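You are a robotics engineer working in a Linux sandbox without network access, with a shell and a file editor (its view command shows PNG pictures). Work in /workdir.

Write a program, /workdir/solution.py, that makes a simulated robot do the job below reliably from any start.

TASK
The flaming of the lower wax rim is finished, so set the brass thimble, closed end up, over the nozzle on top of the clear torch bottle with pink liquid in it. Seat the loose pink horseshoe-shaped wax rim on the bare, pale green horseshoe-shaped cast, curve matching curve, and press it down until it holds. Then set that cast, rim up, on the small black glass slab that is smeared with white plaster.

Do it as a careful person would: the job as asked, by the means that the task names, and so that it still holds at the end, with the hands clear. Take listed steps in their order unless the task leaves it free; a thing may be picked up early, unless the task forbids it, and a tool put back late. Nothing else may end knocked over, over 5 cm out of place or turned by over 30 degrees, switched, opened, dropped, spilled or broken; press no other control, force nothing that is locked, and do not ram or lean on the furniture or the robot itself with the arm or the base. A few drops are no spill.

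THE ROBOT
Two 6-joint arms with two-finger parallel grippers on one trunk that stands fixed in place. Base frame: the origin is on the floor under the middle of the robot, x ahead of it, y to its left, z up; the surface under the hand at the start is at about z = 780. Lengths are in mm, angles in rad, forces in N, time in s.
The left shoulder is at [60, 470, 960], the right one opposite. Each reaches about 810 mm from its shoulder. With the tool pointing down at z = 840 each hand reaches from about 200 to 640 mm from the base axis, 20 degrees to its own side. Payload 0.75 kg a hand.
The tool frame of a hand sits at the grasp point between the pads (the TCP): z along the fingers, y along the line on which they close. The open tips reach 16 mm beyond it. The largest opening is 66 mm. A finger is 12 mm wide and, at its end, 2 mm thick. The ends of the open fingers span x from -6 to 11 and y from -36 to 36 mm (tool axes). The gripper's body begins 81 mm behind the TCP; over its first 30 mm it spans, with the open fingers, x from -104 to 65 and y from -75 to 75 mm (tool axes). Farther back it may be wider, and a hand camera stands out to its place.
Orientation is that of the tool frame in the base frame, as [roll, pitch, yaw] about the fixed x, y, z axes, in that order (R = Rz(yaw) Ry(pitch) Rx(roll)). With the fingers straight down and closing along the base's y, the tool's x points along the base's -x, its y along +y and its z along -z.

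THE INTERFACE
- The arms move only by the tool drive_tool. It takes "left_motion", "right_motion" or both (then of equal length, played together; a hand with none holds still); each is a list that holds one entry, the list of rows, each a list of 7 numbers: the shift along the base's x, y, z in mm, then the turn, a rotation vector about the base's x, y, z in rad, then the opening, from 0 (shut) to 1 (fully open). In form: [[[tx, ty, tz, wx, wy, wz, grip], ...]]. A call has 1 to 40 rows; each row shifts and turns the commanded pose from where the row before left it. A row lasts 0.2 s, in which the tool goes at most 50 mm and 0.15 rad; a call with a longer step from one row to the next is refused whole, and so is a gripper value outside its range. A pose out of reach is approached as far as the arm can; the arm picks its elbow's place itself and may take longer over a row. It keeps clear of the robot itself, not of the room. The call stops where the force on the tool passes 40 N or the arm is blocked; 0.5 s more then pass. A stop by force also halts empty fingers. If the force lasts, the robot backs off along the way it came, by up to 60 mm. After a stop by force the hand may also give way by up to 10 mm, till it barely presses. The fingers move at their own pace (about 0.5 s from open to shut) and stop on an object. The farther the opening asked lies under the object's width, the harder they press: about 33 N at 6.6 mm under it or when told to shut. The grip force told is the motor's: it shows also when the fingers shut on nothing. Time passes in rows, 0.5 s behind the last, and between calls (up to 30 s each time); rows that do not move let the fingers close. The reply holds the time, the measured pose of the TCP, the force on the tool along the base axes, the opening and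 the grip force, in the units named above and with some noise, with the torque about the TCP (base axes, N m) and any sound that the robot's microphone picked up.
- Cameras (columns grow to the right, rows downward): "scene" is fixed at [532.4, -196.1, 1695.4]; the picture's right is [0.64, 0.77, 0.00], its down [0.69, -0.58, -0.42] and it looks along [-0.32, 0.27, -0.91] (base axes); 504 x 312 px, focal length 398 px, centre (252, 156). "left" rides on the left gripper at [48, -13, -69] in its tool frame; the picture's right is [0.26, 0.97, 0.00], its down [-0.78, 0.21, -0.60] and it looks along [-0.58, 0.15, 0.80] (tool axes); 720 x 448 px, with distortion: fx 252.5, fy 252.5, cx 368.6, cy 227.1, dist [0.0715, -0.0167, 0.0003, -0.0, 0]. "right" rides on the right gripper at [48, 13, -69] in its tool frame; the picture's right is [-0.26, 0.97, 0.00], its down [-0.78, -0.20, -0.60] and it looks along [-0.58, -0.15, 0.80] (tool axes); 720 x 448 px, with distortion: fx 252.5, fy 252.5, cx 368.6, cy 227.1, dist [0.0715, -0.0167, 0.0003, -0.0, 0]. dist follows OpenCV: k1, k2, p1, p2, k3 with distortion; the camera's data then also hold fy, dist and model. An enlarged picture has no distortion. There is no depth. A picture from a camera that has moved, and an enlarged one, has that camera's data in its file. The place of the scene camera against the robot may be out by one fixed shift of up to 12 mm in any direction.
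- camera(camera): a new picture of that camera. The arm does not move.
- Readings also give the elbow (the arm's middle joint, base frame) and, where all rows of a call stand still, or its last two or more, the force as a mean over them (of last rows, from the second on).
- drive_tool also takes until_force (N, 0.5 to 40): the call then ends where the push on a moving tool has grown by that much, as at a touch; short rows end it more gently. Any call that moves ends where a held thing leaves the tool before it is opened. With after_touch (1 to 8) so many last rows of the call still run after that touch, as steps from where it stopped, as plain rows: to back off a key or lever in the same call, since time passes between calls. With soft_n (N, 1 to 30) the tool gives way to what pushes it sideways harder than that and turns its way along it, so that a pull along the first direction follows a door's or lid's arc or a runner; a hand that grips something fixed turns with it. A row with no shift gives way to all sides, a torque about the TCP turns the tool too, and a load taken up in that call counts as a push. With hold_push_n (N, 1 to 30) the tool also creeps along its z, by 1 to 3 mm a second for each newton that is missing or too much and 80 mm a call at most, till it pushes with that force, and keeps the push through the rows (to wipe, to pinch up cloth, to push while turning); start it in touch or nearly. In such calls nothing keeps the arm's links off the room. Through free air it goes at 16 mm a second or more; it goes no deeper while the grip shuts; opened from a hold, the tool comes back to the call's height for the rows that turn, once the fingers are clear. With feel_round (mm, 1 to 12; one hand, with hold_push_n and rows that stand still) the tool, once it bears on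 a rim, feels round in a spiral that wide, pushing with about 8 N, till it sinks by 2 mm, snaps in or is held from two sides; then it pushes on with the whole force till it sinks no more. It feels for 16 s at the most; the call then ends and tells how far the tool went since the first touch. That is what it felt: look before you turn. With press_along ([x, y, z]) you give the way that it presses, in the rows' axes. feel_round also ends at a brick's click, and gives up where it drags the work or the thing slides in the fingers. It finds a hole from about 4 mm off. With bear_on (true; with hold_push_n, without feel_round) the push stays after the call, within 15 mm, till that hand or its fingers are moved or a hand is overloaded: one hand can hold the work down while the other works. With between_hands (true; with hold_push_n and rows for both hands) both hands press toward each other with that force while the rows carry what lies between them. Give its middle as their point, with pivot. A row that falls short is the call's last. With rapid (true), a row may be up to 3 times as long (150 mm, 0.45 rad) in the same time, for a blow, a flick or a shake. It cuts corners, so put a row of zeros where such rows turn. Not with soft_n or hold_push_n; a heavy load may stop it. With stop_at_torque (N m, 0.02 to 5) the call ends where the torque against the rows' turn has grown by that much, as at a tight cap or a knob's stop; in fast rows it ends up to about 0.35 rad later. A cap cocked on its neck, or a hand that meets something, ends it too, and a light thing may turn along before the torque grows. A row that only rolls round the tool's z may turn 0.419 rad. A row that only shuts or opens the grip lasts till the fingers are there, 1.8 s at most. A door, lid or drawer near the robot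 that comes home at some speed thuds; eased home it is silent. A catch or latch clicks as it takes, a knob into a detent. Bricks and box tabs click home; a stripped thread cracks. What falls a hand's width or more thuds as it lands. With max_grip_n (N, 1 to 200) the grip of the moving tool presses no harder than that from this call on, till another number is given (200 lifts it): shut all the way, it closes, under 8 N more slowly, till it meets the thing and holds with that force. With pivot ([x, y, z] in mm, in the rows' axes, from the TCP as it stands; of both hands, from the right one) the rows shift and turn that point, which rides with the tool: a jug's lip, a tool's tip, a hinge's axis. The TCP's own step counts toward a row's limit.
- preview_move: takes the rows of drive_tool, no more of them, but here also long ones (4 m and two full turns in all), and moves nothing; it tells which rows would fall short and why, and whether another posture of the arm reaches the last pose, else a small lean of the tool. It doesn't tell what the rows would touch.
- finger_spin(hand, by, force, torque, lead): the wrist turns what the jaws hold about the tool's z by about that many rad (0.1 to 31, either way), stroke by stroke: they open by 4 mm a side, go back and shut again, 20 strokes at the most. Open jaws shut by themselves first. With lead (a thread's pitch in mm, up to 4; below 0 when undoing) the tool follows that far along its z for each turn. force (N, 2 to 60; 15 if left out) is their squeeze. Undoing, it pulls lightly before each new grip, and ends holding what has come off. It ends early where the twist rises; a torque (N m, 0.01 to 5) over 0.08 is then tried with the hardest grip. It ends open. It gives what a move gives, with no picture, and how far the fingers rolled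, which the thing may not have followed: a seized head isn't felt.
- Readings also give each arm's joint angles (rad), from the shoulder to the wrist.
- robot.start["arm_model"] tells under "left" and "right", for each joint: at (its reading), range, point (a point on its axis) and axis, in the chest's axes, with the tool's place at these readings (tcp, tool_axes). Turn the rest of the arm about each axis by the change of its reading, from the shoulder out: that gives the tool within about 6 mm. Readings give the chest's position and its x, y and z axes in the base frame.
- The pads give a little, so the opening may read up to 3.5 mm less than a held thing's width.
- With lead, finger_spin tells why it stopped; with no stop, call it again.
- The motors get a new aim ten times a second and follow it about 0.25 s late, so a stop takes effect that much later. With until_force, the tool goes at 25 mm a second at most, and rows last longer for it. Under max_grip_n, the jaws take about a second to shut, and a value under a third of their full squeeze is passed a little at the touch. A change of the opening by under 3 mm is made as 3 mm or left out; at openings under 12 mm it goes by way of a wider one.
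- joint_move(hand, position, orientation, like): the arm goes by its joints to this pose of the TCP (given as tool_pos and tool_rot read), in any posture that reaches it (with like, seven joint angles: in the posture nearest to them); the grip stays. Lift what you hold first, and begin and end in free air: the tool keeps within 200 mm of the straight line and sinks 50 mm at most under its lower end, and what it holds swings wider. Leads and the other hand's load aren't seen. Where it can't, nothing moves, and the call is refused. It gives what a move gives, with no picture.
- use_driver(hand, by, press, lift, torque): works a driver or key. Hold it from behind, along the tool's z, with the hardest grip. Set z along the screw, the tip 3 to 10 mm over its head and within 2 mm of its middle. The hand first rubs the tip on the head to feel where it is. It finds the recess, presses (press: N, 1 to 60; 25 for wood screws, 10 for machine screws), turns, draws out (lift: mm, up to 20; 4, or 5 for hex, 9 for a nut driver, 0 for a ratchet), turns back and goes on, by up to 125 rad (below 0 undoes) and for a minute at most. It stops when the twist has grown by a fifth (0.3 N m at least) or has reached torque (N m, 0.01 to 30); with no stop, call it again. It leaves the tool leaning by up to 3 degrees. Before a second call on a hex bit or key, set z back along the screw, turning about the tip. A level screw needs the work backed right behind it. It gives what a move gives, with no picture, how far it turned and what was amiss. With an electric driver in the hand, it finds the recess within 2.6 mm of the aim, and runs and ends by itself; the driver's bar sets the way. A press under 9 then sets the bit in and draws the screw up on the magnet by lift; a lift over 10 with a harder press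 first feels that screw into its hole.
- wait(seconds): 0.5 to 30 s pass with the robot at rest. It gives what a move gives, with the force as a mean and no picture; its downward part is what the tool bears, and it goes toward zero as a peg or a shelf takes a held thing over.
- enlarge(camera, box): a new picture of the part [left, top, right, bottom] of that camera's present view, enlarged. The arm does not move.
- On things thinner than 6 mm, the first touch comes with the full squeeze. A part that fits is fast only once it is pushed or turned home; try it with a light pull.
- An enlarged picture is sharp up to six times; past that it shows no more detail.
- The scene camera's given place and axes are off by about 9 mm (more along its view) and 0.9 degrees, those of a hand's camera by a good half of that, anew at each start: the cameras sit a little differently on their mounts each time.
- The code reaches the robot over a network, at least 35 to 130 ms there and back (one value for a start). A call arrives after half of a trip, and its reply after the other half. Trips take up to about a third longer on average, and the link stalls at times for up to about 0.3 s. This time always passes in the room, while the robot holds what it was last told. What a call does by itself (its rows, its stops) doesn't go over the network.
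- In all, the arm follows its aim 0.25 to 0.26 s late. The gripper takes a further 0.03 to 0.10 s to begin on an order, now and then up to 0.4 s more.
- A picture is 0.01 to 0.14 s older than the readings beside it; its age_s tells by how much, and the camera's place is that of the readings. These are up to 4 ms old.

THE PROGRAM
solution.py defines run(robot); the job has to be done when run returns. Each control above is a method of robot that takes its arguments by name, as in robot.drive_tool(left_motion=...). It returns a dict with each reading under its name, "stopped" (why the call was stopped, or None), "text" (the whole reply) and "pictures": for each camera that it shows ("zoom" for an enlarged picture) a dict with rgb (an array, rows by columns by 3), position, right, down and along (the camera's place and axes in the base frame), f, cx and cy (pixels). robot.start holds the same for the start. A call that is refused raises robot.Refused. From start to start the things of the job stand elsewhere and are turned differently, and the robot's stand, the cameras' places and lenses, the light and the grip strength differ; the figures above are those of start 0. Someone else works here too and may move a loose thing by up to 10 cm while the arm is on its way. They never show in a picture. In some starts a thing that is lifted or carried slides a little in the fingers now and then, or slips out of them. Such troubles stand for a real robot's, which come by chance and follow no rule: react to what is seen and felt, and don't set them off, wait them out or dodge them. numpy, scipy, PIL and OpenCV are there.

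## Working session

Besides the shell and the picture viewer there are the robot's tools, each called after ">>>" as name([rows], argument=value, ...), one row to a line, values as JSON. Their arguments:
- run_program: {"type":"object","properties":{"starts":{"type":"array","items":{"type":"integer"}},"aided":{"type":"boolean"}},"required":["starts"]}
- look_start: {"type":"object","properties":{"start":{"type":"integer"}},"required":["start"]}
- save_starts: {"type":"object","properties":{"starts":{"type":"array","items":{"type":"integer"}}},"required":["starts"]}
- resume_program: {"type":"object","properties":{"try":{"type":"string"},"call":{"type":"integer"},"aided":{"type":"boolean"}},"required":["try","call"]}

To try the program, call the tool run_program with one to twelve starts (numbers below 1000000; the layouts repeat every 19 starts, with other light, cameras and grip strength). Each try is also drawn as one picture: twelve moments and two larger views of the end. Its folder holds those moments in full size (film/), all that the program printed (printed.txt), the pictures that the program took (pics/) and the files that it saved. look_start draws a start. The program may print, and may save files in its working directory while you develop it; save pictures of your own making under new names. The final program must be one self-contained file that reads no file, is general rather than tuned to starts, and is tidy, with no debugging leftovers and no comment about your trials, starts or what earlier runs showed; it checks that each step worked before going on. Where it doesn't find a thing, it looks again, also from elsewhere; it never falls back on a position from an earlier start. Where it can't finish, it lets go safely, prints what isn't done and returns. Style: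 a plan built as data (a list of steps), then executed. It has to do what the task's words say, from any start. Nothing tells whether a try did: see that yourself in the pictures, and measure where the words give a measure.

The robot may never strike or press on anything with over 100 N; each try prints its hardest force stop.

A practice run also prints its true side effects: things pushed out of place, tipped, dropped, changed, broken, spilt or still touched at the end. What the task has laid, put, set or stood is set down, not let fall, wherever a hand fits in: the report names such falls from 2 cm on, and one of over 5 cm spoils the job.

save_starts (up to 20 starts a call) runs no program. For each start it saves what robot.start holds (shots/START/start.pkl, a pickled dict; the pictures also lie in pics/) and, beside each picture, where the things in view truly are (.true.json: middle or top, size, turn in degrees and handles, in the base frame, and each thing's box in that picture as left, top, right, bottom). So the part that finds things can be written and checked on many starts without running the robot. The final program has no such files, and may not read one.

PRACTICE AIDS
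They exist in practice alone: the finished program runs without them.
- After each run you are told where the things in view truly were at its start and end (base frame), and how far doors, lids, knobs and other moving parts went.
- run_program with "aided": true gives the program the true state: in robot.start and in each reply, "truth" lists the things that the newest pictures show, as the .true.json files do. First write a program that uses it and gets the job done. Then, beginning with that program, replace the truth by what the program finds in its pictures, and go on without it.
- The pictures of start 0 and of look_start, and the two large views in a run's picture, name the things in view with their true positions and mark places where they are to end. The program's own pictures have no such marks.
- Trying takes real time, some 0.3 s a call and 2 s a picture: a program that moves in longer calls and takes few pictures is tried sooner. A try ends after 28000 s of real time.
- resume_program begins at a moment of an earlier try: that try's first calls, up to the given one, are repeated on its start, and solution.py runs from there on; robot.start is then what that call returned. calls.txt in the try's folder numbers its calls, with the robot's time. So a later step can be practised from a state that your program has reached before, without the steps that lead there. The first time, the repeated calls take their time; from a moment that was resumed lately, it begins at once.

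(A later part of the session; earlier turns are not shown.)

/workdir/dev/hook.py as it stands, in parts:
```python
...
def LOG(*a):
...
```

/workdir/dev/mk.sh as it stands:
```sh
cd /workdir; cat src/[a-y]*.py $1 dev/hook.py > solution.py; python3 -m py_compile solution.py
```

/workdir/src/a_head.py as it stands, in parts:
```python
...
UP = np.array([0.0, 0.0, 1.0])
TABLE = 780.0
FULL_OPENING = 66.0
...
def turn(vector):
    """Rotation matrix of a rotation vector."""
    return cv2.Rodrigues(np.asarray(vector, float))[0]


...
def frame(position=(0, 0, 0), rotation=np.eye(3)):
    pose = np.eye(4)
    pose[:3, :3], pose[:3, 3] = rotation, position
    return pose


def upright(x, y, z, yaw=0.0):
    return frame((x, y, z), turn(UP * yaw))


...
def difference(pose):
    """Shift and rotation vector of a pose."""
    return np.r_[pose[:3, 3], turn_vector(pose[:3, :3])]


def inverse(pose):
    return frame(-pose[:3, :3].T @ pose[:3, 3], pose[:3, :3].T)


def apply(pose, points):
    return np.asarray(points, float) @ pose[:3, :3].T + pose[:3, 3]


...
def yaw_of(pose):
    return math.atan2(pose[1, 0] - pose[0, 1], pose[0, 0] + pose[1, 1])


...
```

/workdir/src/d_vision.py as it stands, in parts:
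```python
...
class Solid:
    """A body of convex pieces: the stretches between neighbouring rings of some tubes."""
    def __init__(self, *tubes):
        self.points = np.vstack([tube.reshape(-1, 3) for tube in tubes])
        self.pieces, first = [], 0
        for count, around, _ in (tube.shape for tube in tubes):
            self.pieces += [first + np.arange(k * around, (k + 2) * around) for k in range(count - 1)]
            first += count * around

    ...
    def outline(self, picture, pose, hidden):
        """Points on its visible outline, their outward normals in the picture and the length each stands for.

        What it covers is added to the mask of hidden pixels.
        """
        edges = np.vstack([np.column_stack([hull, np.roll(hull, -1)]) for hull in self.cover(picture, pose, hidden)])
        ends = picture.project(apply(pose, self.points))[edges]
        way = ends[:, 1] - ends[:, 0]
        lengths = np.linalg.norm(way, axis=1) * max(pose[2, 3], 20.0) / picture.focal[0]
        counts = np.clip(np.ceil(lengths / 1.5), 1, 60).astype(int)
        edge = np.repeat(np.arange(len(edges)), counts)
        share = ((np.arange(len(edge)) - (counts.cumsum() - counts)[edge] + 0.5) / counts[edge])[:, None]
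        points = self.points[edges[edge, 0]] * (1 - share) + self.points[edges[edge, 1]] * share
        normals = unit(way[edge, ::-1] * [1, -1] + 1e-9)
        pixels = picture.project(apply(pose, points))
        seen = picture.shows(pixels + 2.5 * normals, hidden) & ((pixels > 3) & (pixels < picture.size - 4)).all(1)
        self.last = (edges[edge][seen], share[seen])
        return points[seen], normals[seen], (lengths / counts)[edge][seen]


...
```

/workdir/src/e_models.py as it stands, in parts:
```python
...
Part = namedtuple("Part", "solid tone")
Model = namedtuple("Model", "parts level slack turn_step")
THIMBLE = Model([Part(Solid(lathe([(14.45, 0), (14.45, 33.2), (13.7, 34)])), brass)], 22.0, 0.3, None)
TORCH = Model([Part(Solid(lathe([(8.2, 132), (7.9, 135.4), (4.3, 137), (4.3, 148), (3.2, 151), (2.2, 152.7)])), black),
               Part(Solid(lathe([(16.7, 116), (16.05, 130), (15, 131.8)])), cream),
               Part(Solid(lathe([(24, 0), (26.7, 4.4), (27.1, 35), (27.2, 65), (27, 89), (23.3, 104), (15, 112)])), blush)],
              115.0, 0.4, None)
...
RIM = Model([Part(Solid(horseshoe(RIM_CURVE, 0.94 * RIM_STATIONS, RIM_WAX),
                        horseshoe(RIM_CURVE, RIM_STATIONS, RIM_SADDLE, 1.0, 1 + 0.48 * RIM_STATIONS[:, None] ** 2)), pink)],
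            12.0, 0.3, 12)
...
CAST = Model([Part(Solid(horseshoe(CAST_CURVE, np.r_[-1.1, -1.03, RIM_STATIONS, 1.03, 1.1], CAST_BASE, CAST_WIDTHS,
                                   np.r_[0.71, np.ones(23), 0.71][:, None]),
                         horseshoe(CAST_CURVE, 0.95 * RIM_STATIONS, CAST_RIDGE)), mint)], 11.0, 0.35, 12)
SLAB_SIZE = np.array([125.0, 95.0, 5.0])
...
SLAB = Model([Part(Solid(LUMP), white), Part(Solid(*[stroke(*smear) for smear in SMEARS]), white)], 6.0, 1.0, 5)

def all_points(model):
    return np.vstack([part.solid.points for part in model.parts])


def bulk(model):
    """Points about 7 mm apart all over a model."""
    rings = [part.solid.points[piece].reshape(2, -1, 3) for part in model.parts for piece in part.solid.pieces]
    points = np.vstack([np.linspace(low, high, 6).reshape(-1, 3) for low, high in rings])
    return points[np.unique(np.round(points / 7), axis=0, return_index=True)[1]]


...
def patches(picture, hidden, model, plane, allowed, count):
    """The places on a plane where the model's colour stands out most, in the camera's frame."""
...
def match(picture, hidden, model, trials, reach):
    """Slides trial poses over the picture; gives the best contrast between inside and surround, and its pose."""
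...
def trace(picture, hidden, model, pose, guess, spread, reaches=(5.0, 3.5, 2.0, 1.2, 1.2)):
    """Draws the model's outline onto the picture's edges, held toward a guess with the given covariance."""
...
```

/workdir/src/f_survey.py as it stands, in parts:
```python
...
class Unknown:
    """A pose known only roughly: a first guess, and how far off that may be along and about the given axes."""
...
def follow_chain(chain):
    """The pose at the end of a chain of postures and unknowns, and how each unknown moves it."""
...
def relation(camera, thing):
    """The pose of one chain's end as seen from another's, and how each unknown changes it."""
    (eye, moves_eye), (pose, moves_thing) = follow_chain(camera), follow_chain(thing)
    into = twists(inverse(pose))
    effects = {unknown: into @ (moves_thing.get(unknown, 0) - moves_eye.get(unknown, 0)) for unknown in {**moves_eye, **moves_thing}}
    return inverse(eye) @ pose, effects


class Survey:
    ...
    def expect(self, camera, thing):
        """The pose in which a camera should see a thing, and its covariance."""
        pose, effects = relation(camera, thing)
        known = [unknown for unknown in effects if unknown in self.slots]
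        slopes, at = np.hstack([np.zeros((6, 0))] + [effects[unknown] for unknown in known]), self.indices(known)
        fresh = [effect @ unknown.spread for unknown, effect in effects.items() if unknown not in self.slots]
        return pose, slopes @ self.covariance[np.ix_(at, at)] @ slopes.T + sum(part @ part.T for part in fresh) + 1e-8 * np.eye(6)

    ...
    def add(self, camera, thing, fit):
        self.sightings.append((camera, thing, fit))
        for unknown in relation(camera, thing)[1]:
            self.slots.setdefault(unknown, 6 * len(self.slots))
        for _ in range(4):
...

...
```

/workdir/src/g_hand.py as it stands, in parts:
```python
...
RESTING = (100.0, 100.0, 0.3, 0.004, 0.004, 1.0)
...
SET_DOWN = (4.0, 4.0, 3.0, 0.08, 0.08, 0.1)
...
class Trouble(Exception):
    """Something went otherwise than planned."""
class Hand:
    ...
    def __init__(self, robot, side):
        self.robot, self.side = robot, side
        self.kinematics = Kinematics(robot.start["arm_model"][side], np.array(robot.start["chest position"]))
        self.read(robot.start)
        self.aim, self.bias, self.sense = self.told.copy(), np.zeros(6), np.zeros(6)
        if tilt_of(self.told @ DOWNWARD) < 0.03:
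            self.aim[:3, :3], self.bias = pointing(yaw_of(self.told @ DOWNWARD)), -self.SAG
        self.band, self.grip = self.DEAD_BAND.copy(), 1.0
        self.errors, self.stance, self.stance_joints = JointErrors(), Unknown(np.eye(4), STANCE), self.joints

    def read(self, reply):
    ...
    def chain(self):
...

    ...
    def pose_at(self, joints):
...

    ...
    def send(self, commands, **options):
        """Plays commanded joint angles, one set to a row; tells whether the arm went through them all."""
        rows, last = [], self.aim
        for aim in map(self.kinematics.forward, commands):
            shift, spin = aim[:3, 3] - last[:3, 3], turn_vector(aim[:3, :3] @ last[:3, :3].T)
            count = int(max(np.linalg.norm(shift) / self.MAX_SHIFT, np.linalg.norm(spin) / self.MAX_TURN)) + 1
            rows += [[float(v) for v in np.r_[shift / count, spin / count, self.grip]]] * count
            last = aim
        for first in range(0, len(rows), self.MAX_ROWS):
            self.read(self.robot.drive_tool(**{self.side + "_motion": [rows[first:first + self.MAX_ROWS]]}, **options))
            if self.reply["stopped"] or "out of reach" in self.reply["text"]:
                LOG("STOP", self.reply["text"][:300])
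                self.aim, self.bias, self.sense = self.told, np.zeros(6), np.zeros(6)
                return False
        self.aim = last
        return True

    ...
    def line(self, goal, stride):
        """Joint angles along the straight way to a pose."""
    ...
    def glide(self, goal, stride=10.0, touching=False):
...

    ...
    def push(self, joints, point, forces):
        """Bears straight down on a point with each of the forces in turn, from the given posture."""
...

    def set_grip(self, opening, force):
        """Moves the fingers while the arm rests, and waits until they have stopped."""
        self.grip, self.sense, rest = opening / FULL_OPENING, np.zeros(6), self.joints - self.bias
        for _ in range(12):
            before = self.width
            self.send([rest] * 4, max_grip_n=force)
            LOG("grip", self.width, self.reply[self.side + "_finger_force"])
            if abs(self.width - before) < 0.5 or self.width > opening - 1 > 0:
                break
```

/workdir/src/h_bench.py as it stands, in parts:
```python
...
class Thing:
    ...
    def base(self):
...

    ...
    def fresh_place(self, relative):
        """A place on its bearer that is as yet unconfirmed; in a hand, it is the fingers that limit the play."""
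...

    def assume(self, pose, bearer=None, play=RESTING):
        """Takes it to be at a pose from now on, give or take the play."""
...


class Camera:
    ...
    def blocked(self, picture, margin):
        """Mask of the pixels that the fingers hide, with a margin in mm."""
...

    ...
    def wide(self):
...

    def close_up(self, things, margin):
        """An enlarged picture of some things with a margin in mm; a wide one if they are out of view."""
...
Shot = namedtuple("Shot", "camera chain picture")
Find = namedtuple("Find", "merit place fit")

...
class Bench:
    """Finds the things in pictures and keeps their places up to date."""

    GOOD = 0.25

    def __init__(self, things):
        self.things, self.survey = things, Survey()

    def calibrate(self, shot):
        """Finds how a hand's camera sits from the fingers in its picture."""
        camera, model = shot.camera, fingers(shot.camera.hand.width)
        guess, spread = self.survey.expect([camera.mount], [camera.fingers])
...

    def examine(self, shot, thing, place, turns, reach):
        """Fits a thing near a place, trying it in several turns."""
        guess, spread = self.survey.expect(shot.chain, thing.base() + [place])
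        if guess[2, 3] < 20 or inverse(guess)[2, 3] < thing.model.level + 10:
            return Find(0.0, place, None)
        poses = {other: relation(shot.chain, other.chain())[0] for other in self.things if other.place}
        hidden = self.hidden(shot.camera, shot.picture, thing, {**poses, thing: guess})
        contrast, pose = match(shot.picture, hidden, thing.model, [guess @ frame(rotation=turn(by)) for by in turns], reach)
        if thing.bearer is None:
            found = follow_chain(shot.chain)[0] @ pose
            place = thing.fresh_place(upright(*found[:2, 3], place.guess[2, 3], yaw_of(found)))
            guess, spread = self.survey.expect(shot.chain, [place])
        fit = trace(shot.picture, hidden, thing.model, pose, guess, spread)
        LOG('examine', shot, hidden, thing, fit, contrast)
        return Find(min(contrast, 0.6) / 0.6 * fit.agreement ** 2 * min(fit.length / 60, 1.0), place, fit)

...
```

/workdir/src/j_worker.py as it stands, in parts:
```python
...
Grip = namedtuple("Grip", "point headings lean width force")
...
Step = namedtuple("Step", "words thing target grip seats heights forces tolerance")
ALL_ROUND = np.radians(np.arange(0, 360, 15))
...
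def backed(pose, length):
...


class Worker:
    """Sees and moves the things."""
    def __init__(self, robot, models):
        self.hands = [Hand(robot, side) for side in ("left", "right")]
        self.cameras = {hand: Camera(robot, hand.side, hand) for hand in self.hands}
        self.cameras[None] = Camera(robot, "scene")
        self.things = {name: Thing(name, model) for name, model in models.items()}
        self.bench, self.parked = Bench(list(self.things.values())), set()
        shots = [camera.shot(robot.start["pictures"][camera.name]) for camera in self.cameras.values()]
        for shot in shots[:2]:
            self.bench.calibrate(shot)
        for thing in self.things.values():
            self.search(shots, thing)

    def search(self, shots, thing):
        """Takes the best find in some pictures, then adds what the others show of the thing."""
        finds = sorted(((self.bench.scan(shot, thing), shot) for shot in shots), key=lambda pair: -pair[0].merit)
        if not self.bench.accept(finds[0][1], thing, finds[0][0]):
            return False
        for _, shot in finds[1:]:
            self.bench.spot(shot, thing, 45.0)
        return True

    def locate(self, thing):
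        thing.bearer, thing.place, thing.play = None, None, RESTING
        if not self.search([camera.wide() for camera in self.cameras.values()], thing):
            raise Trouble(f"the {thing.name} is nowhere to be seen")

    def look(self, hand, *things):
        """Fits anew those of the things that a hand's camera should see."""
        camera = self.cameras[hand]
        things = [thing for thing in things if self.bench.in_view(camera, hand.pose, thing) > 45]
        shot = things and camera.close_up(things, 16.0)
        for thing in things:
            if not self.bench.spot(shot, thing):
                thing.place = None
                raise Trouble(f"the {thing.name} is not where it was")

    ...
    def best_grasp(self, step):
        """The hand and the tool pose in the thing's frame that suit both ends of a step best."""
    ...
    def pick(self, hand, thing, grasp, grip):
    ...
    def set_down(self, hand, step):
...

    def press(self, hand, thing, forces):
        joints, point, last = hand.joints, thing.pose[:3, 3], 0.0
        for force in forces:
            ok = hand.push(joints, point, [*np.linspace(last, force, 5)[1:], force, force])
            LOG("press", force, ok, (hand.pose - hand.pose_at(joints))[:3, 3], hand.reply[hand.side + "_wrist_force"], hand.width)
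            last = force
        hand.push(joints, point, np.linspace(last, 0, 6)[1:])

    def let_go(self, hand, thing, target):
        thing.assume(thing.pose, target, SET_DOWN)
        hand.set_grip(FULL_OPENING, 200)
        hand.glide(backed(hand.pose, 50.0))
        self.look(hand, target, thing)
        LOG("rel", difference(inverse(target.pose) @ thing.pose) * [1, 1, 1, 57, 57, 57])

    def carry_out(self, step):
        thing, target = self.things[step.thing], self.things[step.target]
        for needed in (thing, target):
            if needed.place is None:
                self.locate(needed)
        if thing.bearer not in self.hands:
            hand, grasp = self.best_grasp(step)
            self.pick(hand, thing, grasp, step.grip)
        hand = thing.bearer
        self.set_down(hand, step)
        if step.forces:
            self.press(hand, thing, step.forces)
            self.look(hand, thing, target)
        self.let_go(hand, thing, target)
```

View /workdir/dev/m.png

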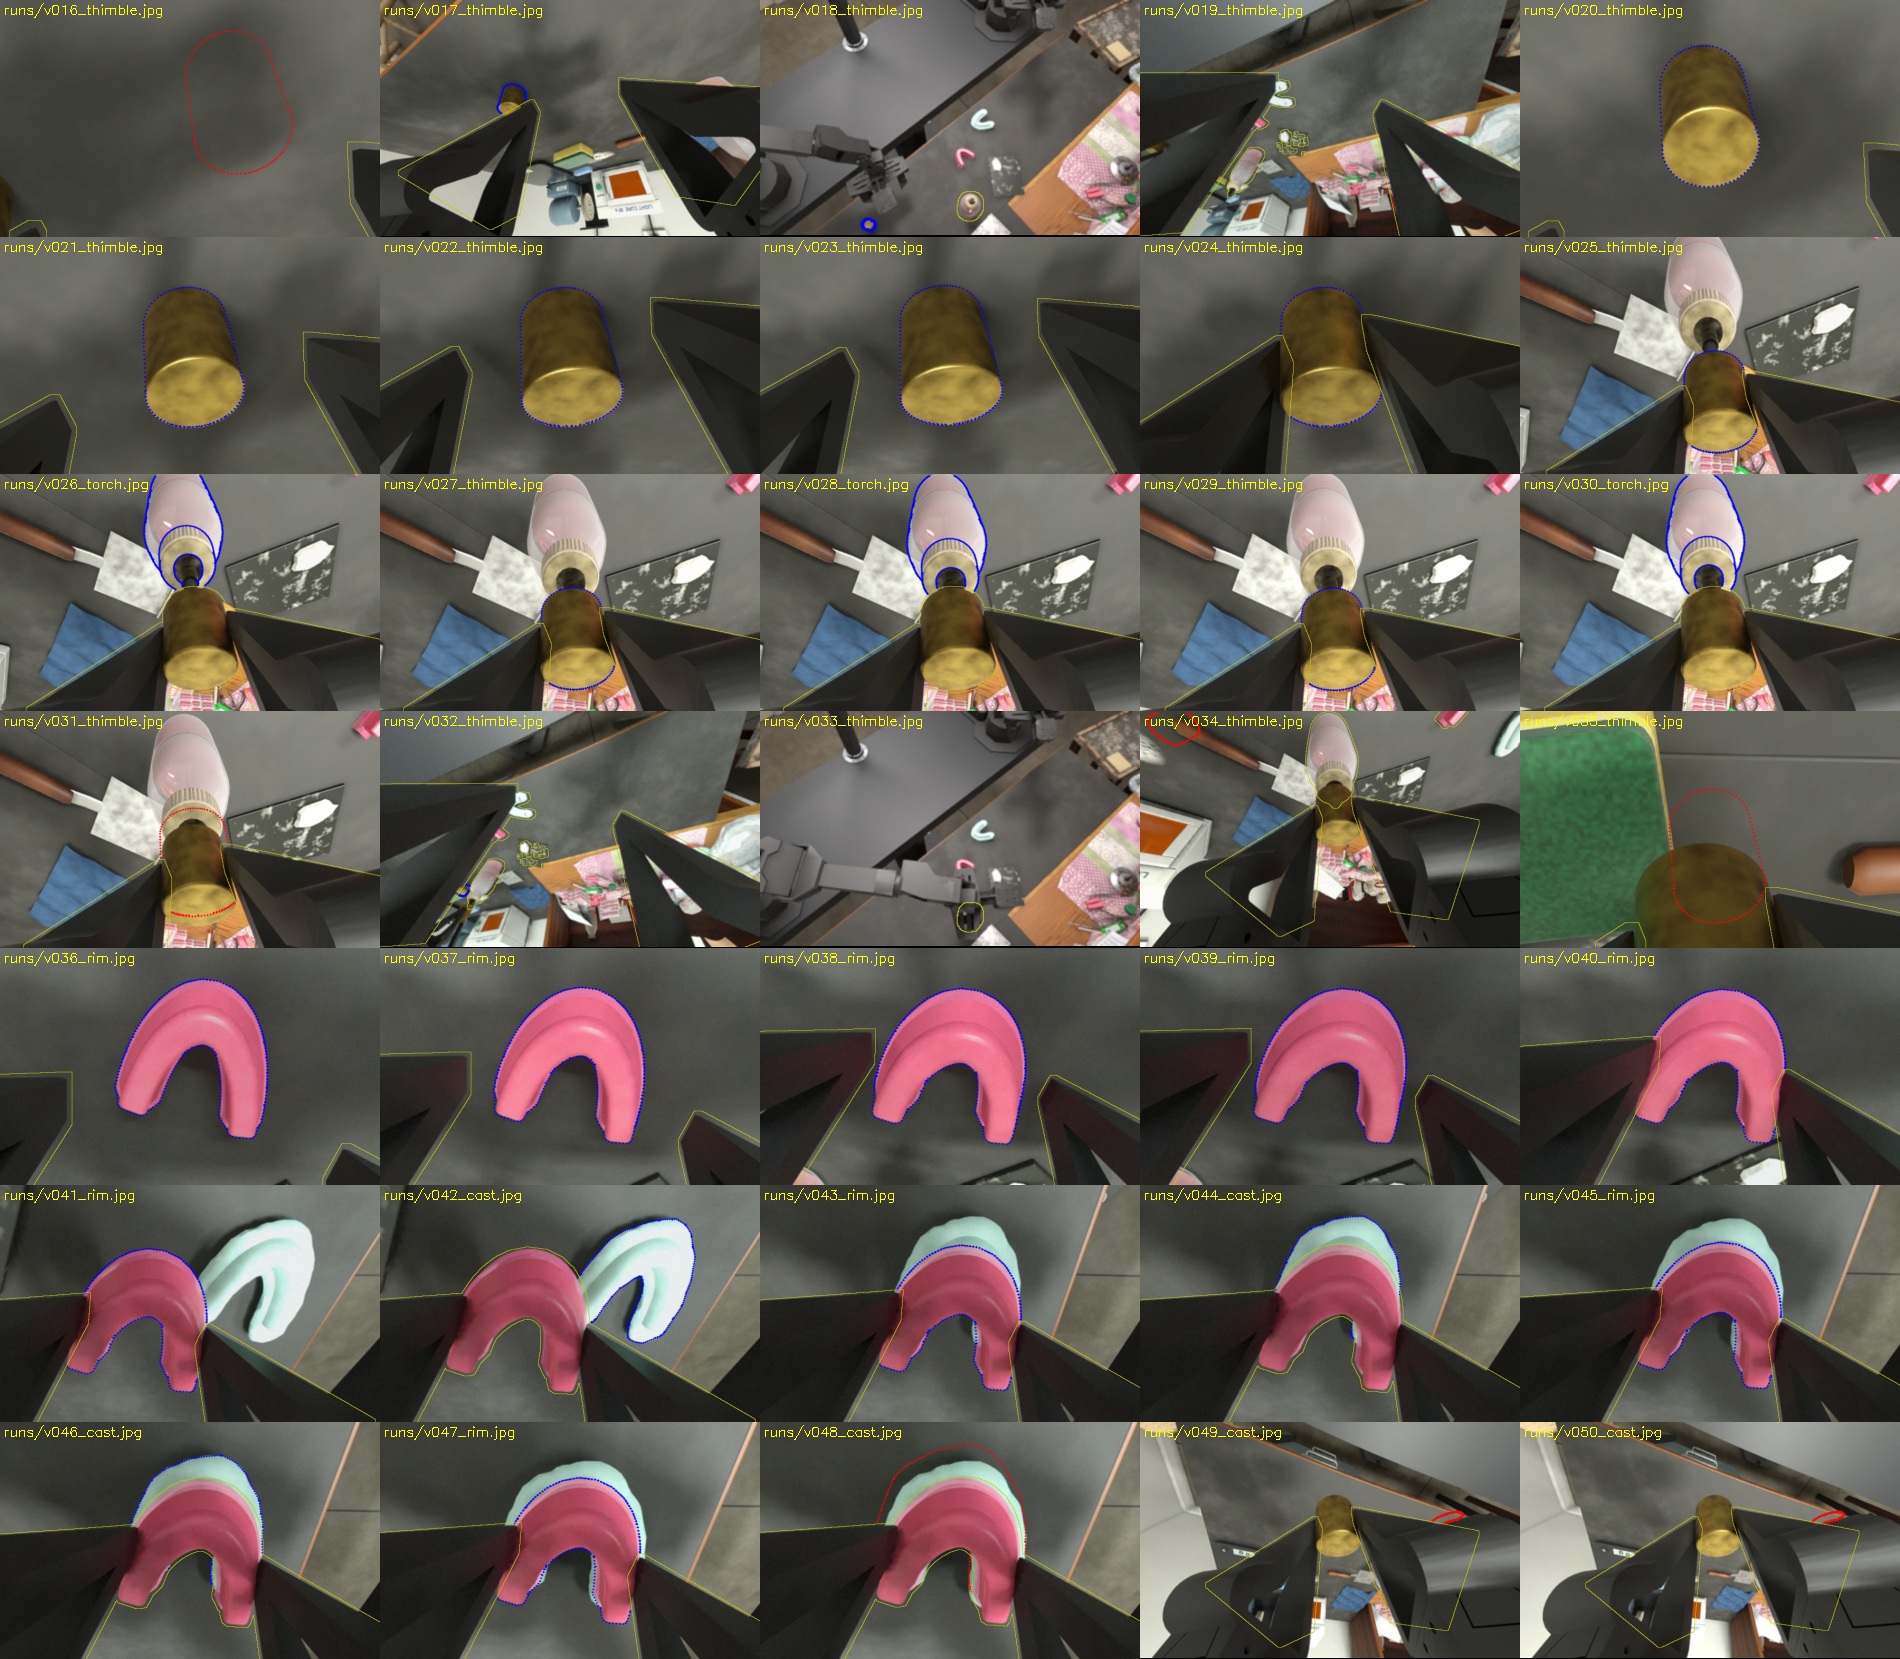

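```bash
cd /workdir && python3 - <<'EOF'
p='src/h_bench.py'; s=open(p).read()
old=s[s.index('    def examine('):]
new='''    def examine(self, shot, thing, place, turns=(), reach=0.0):
        """Fits a thing at a place, or within reach of it in the best of some turns."""
        guess, spread = self.survey.expect(shot.chain, thing.base() + [place])
        if guess[2, 3] < 20 or inverse(guess)[2, 3] < thing.model.level + 10:
            return Find(0.0, 0.0, place, None)
        poses = {other: relation(shot.chain, other.chain())[0] for other in self.things if other.place}
        hidden, contrast, pose = self.hidden(shot.camera, shot.picture, thing, {**poses, thing: guess}), 0.0, guess
        if reach:
            contrast, pose = match(shot.picture, hidden, thing.model, [guess @ frame(rotation=turn(by)) for by in turns], reach)
        if reach and thing.bearer is None:
            found = follow_chain(shot.chain)[0] @ pose
            place = thing.fresh_place(upright(*found[:2, 3], place.guess[2, 3], yaw_of(found)))
            guess, spread = self.survey.expect(shot.chain, [place])
        fit = trace(shot.picture, hidden, thing.model, pose, guess, spread)
        LOG('examine', shot, hidden, thing, fit, contrast)
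        return Find(fit.agreement * min(fit.length / 45, 1.0), contrast, place, fit)

    def spot(self, shot, thing, reach=15.0, may_have_moved=True):
        """Looks for a thing about where it was, and takes a good find into the survey."""
        place = thing.fresh_place(thing.place.pose)
        find = self.examine(shot, thing, place)
        if find.merit < self.SURE:
            axis = thing.place.pose[1, :3] if isinstance(thing.bearer, Hand) else UP * bool(thing.model.turn_step)
            turns = np.outer((0, -0.1, 0.1, -0.2, 0.2, -0.32, 0.32) if axis.any() else (0,), axis)
            find = max(find, self.examine(shot, thing, place, turns, reach), key=lambda each: each.merit)
        if find.merit < self.GOOD:
            LOG('reject', thing, shot, find)
            return False
        surprise = self.survey.surprise(shot.chain, thing.chain(), find.fit)
        if surprise > 5:
            if not may_have_moved:
                LOG('reject', thing, shot, find)
                return False
            thing.place = find.place
        self.survey.add(shot.chain, thing.chain(), find.fit)
        LOG('accept', thing, shot, find, surprise)
        return True

    def scan(self, shot, thing):
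        """The likeliest places on the bench at which a picture shows a thing."""
        eye, model = follow_chain(shot.chain)[0], thing.model
        turns = [UP * math.radians(angle) for angle in range(0, 360, model.turn_step or 360)]
        plane = inverse(eye) @ frame((400, 0, TABLE + min(model.level, 40)))
        places = patches(shot.picture, shot.camera.blocked(shot.picture, 1.2), model, plane,
                         lambda points: np.abs(apply(eye, points)[..., 0] - 415) < 225, 4)
        reach = 55.0 if model is SLAB else 25.0
        return [self.examine(shot, thing, Unknown(upright(x, y, TABLE), RESTING), turns, reach) for x, y, _ in apply(eye, places)]

    def search(self, shots, thing):
        """Looks for a thing all over some pictures; a find counts once an enlarged picture bears it out."""
        thing.bearer, thing.place, thing.play = None, None, RESTING
        finds = [(min(find.contrast, 0.6) * find.merit ** 2, find, shot) for shot in shots for find in self.scan(shot, thing)]
        for score, find, shot in sorted(finds, key=lambda entry: -entry[0])[:3]:
            thing.place = find.place
            LOG("candidate", thing.name, shot.camera.name, score, find.merit, find.place.pose[:2, 3])
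            if score > 0.08 and self.spot(shot.camera.close_up([thing], 20.0), thing):
                for other in shots:
                    if other is not shot:
                        self.spot(other, thing, 45.0, may_have_moved=False)
                return True
        thing.place = None
        return False
'''
s=s.replace(old,new).replace('"merit place fit"','"merit contrast place fit"').replace("GOOD = 0.25","GOOD, SURE = 0.65, 0.85")
open(p,'w').write(s)

p='src/e_models.py'; s=open(p).read()
s=s.replace('''def all_points(model):''','''def joined(top, seat, bottom):
    """The model of one thing sitting fast on another, in the frame of the lower one."""
    parts = [Part(Solid(*[apply(seat, tube) for tube in part.solid.tubes]), part.tone) for part in top.parts]
    return bottom._replace(parts=parts + bottom.parts, level=bottom.level + seat[2, 3] / 2)


def all_points(model):''')
open(p,'w').write(s)
p='src/d_vision.py'; s=open(p).read()
s=s.replace('''        self.points = np.vstack([tube.reshape(-1, 3) for tube in tubes])
''','''        self.tubes, self.points = tubes, np.vstack([tube.reshape(-1, 3) for tube in tubes])
''').replace("        self.last = (edges[edge][seen], share[seen])\n","")
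open(p,'w').write(s)

p='src/g_hand.py'; s=open(p).read()
s=s.replace('''        self.band, self.grip = self.DEAD_BAND.copy(), 1.0
''','''        self.band, self.grip, self.heard = self.DEAD_BAND.copy(), 1.0, ""
''')
s=s.replace('''            if self.reply["stopped"] or''','''            self.heard += "".join(line for line in self.reply["text"].splitlines() if line.startswith("heard"))
            if self.reply["stopped"] or''')
s=s.replace('''            if abs(self.width - before) < 0.5 or self.width > opening - 1 > 0:''','''            if abs(self.width - before) < 1.5 or self.width > opening - 1 > 0:''')
open(p,'w').write(s)

p='src/j_worker.py'; s=open(p).read()
old=s[s.index('    def search('):s.index('    def look(')]
new='''    def locate(self, thing):
        if not self.bench.search([camera.wide() for camera in self.cameras.values()], thing):
            raise Trouble(f"the {thing.name} is nowhere to be seen")

'''
s=s.replace(old,new).replace("            self.search(shots, thing)","            self.bench.search(shots, thing)")
s=s.replace('''                thing.place = None
                raise Trouble(f"the {thing.name} is not where it was")''','''                if thing.bearer is hand and hand.width > 10:
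                    continue
                thing.bearer, thing.place = None, None
                raise Trouble(f"the {thing.name} is not where it was")''')
old=s[s.index('    def press('):]
new='''    def press(self, hand, thing, forces):
        joints, point, last = hand.joints, thing.pose[:3, 3], 0.0
        for force in forces:
            ok = hand.push(joints, point, [*np.linspace(last, force, 5)[1:], force, force])
            LOG("press", force, ok, (hand.pose - hand.pose_at(joints))[:3, 3], hand.reply[hand.side + "_wrist_force"], hand.width)
            last = force
            if "snap" in hand.heard and force >= 12:
                break
        hand.push(joints, point, np.linspace(last, 0, 6)[1:])

    def let_go(self, hand, thing, target):
        thing.assume(thing.pose, target, SET_DOWN)
        hand.set_grip(FULL_OPENING, 200)
        hand.glide(backed(hand.pose, 50.0))
        self.look(hand, target, thing)
        LOG("rel", difference(inverse(target.pose) @ thing.pose) * [1, 1, 1, 57, 57, 57])

    def carry_out(self, step):
        thing, target = self.things[step.thing], self.things[step.target]
        for hand in self.hands:
            if thing.bearer is not hand and hand.grip < 1:
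                hand.set_grip(FULL_OPENING, 200)
        for needed in (thing, target):
            if needed.place is None:
                self.locate(needed)
        if thing.bearer not in self.hands:
            hand, grasp = self.best_grasp(step)
            self.pick(hand, thing, grasp, step.grip)
        hand = thing.bearer
        self.set_down(hand, step)
        if step.forces:
            self.press(hand, thing, step.forces)
            self.look(hand, thing, target)
        self.let_go(hand, thing, target)
        if step.forces:
            target.model = joined(thing.model, step.seats[0], target.model)
            target.bulk = bulk(target.model)
            self.bench.things.remove(thing)
'''
s=s.replace(old,new)
open(p,'w').write(s)
EOF
cat > src/k_plan.py <<'EOF'


# ------------------------------------------------------------------ the job

def seat_on_slab(yaw):
    """The place nearest the slab's middle at which the cast, so turned, is inside its edges and off the lump."""
    cast, lump = apply(upright(0, 0, 0, yaw), bulk(CAST))[:, :2], bulk(Model([SLAB.parts[0]], *SLAB[1:]))[:, :2]

    def merit(place):
        edge = (SLAB_SIZE[:2] / 2 - np.abs(cast + place)).min()
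        gap = np.linalg.norm(cast[:, None] + place - lump, axis=2).min()
        return min(edge, gap - 2, 7.0) - 0.05 * np.linalg.norm(place)

    place = max(np.mgrid[-30:11:2.5, -15:11:2.5].reshape(2, -1).T, key=merit)
    return upright(*place, SLAB_SIZE[2], yaw)


MODELS = {"thimble": THIMBLE, "torch": TORCH, "rim": RIM, "cast": CAST, "slab": SLAB}
RIM_SEAT = frame((0.0, -2.7, 13.2))
ACROSS = np.radians([90, -90])

PLAN = [
    Step("set the thimble over the torch's nozzle", "thimble", "torch", Grip((0, 0, 17), ALL_ROUND, 0.0, 29.0, 15),
         [upright(0, 0, 132, yaw) for yaw in ALL_ROUND], (36, 18), (), 5.0),
    Step("seat the rim on the cast", "rim", "cast", Grip((0, 0, 15.5), ACROSS, 0.2, 47.0, 11),
         [RIM_SEAT], (22, 10), (4, 8, 12, 16, 20), 2.5),
    Step("set the cast on the slab", "cast", "slab", Grip(apply(RIM_SEAT, (0, 0, 15.5)), ACROSS, 0.2, 47.0, 11),
         [seat_on_slab(yaw) for yaw in ALL_ROUND], (22, 10), (), 8.0),
]


def run(robot):
    worker = Worker(robot, MODELS)
    for step in PLAN:
        for _ in range(4):
            try:
                worker.carry_out(step)
                break
            except Trouble as trouble:
                LOG("TROUBLE", trouble)
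                print(trouble)
        else:
            return
EOF
bash dev/mk.sh; cd dev; export OMP_NUM_THREADS=1; python3 -c "
import time; t=time.time()
from lib import *
print(time.time()-t)
lump=bulk(Model([SLAB.parts[0]], *SLAB[1:]))[:, :2]
for s in PLAN[2].seats:
    c=apply(s,bulk(CAST))[:,:2]; print(round(math.degrees(yaw_of(s))),s[:2,3],(SLAB_SIZE[:2]/2-abs(c)).min().round(1),np.linalg.norm(c[:,None]-lump,axis=2).min().round(1))
"
```

```text
0.9299881458282471
0 [  5.  -12.5] 1.9 3.2
15 [-20.   0.] 1.0 3.5
30 [-15.   -7.5] 2.6 3.7
45 [-12.5 -12.5] 2.9 5.2
60 [-12.5 -10. ] 4.0 6.3
75 [-15. -10.] 5.6 7.0
90 [-20.  -5.] 6.0 6.9
105 [-20.   -2.5] 2.3 5.9
120 [-17.5   0. ] 0.5 2.9
135 [-5.  5.] 5.4 2.1
150 [-15.   0.] 1.5 3.6
165 [-17.5   0. ] 5.1 5.3
180 [-20.  -5.] 6.6 8.4
-165 [-25.   0.] 6.6 8.9
-150 [-25.    2.5] 5.5 6.2
-135 [-25.   0.] 1.7 3.7
-120 [-20.    7.5] 10.5 2.3
-105 [-2.5  0. ] 7.6 2.1
-90 [-25.    7.5] 3.5 5.3
-75 [-22.5   0. ] 6.0 9.1
-60 [-15.  -5.] 7.6 9.2
-45 [-15.   -7.5] 7.9 9.2
-30 [-27.5 -10. ] 5.5 8.4
-15 [ -2.5 -10. ] 4.6 3.5
```

>>> run_program(starts=[0,2], aided=true)

```text
start 0: the program ran to its end; ended at 123 s after 98 calls; force stops 0; side effects: none; picture: runs/013_start0/film.png
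truly, at the start (base frame, mm): tall snuffing thimble middle [325.0, -228.0, 797.0], turned -35.0 degrees; torch head middle [473.0, -75.0, 916.0], turned 21.0 degrees; lower jaw cast middle [295.0, 145.0, 791.0], turned -15.0 degrees; mixing slab middle [476.0, 79.0, 782.0], turned 144.0 degrees; lower wax rim middle [344.0, 20.0, 790.0], turned -90.0 degrees; alcohol torch middle [473.0, -75.0, 843.0], turned 21.0 degrees; plaster lump middle [434.0, 79.0, 789.0], turned 147.0 degrees; hot rim plate middle [570.0, -134.0, 789.0], turned -87.0 degrees
truly, at the end (base frame, mm): tall snuffing thimble middle [473.0, -76.0, 926.0], turned 14.0 degrees; torch head middle [473.0, -75.0, 916.0], turned 22.0 degrees; lower jaw cast middle [472.0, 73.0, 800.0], turned 32.0 degrees; mixing slab middle [476.0, 79.0, 782.0], turned 144.0 degrees; lower wax rim middle [477.0, 68.0, 813.0], turned 32.0 degrees; plaster lump middle [433.0, 79.0, 789.0], turned 147.0 degrees; alcohol torch middle [473.0, -75.0, 843.0], turned 22.0 degrees; hot rim plate middle [570.0, -134.0, 789.0], turned -87.0 degrees; wax stick middle [679.0, 243.0, 785.0], turned -117.0 degrees; wax stick middle [694.0, 239.0, 786.0], turned -120.0 degrees; wax scoop middle [732.0, 184.0, 783.0], turned 37.0 degrees; tooth box lid middle [757.0, 79.0, 793.0], turned to -0.0 degrees (shut 0.0, open 170.0); wax spatula middle [684.0, 280.0, 790.0], turned -130.0 degrees; tooth box middle [757.0, 79.0, 785.0], turned -164.0 degrees; tooth box lid middle [774.0, 109.0, 825.0], turned to -0.0 degrees (shut 0.0, open 170.0); tooth box middle [765.0, 108.0, 785.0], turned -164.0 degrees
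truly, parts that move: curing box door turns from 0 (shut) to 115 (open) degrees: 0 at the start, 0 to 0 on the way, 0 at the end; kitchen scale tare button slides from 0 (shut) to 2 (open) mm: -0 at the start, -0 to -0 on the way, -0 at the end; start button slides from 0 (shut) to 3 (open) mm: -0 at the start, -0 to -0 on the way, -0 at the end; tooth box lid turns from 0 (shut) to 170 (open) degrees: -0 at the start, -0 to -0 on the way, -0 at the end; tooth box lid turns from 0 (shut) to 170 (open) degrees: -0 at the start, -0 to -0 on the way, -0 at the end; tooth box lid turns from 0 (shut) to 170 (open) degrees: -0 at the start, -0 to -0 on the way, -0 at the end; tooth box lid turns from 0 (shut) to 170 (open) degrees: -0 at the start, -0 to -0 on the way, -0 at the end; tooth box lid turns from 0 (shut) to 170 (open) degrees: -0 at the start, -0 to -0 on the way, -0 at the end
the thimble is not where it was

start 2: the program ran to its end; ended at 94 s after 66 calls; force stops 0; side effects: none; picture: runs/013_start2/film.png
truly, at the start (base frame, mm): tall snuffing thimble middle [437.0, 7.0, 797.0], turned 104.0 degrees; torch head middle [351.0, -140.0, 916.0], turned 95.0 degrees; lower jaw cast middle [334.0, 252.0, 791.0], turned 36.0 degrees; mixing slab middle [468.0, 109.0, 782.0], turned 80.0 degrees; alcohol torch middle [351.0, -140.0, 843.0], turned 95.0 degrees; lower wax rim middle [344.0, 20.0, 790.0], turned -90.0 degrees; plaster lump middle [449.0, 147.0, 789.0], turned 83.0 degrees; hot rim plate middle [570.0, -134.0, 789.0], turned -87.0 degrees; wax stick middle [679.0, 243.0, 785.0], turned -117.0 degrees; wax spatula middle [684.0, 280.0, 790.0], turned -130.0 degrees; wax stick middle [694.0, 239.0, 786.0],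 turned -120.0 degrees
truly, at the end (base frame, mm): tall snuffing thimble middle [350.0, -139.0, 926.0], turned 95.0 degrees; torch head middle [351.0, -140.0, 916.0], turned 95.0 degrees; lower jaw cast middle [334.0, 252.0, 791.0], turned 36.0 degrees; mixing slab middle [468.0, 109.0, 782.0], turned 80.0 degrees; lower wax rim middle [357.0, 104.0, 790.0], turned -46.0 degrees; plaster lump middle [449.0, 147.0, 789.0], turned 83.0 degrees; alcohol torch middle [351.0, -140.0, 843.0], turned 95.0 degrees; wax stick middle [679.0, 243.0, 785.0], turned -117.0 degrees; wax spatula middle [684.0, 280.0, 790.0], turned -130.0 degrees; wax stick middle [694.0, 239.0, 786.0], turned -120.0 degrees; sponge middle [555.0, -350.0, 796.0]; wax scoop middle [732.0, 184.0, 783.0], turned 37.0 degrees; spirit lamp middle [703.0, 364.0, 802.0], turned -90.0 degrees; pliers handle middle [732.0, 249.0, 784.0], turned to 0.0 degrees (shut 0.0, open -22.0); hot rim plate middle [570.0, -134.0, 789.0], turned -87.0 degrees
truly, parts that move: tooth box lid turns from 0 (shut) to 170 (open) degrees: -0 at the start, -0 to -0 on the way, -0 at the end; tooth box lid turns from 0 (shut) to 170 (open) degrees: -0 at the start, -0 to -0 on the way, -0 at the end; tooth box lid turns from 0 (shut) to 170 (open) degrees: -0 at the start, -0 to -0 on the way, -0 at the end; curing box door turns from 0 (shut) to 115 (open) degrees: 0 at the start, 0 to 0 on the way, 0 at the end; pliers handle turns from 0 (shut) to -22 (open) degrees: 0 at the start, 0 to 0 on the way, 0 at the end
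the left arm was stopped
the rim is not where it was
the left arm was stopped
the rim is not where it was
```

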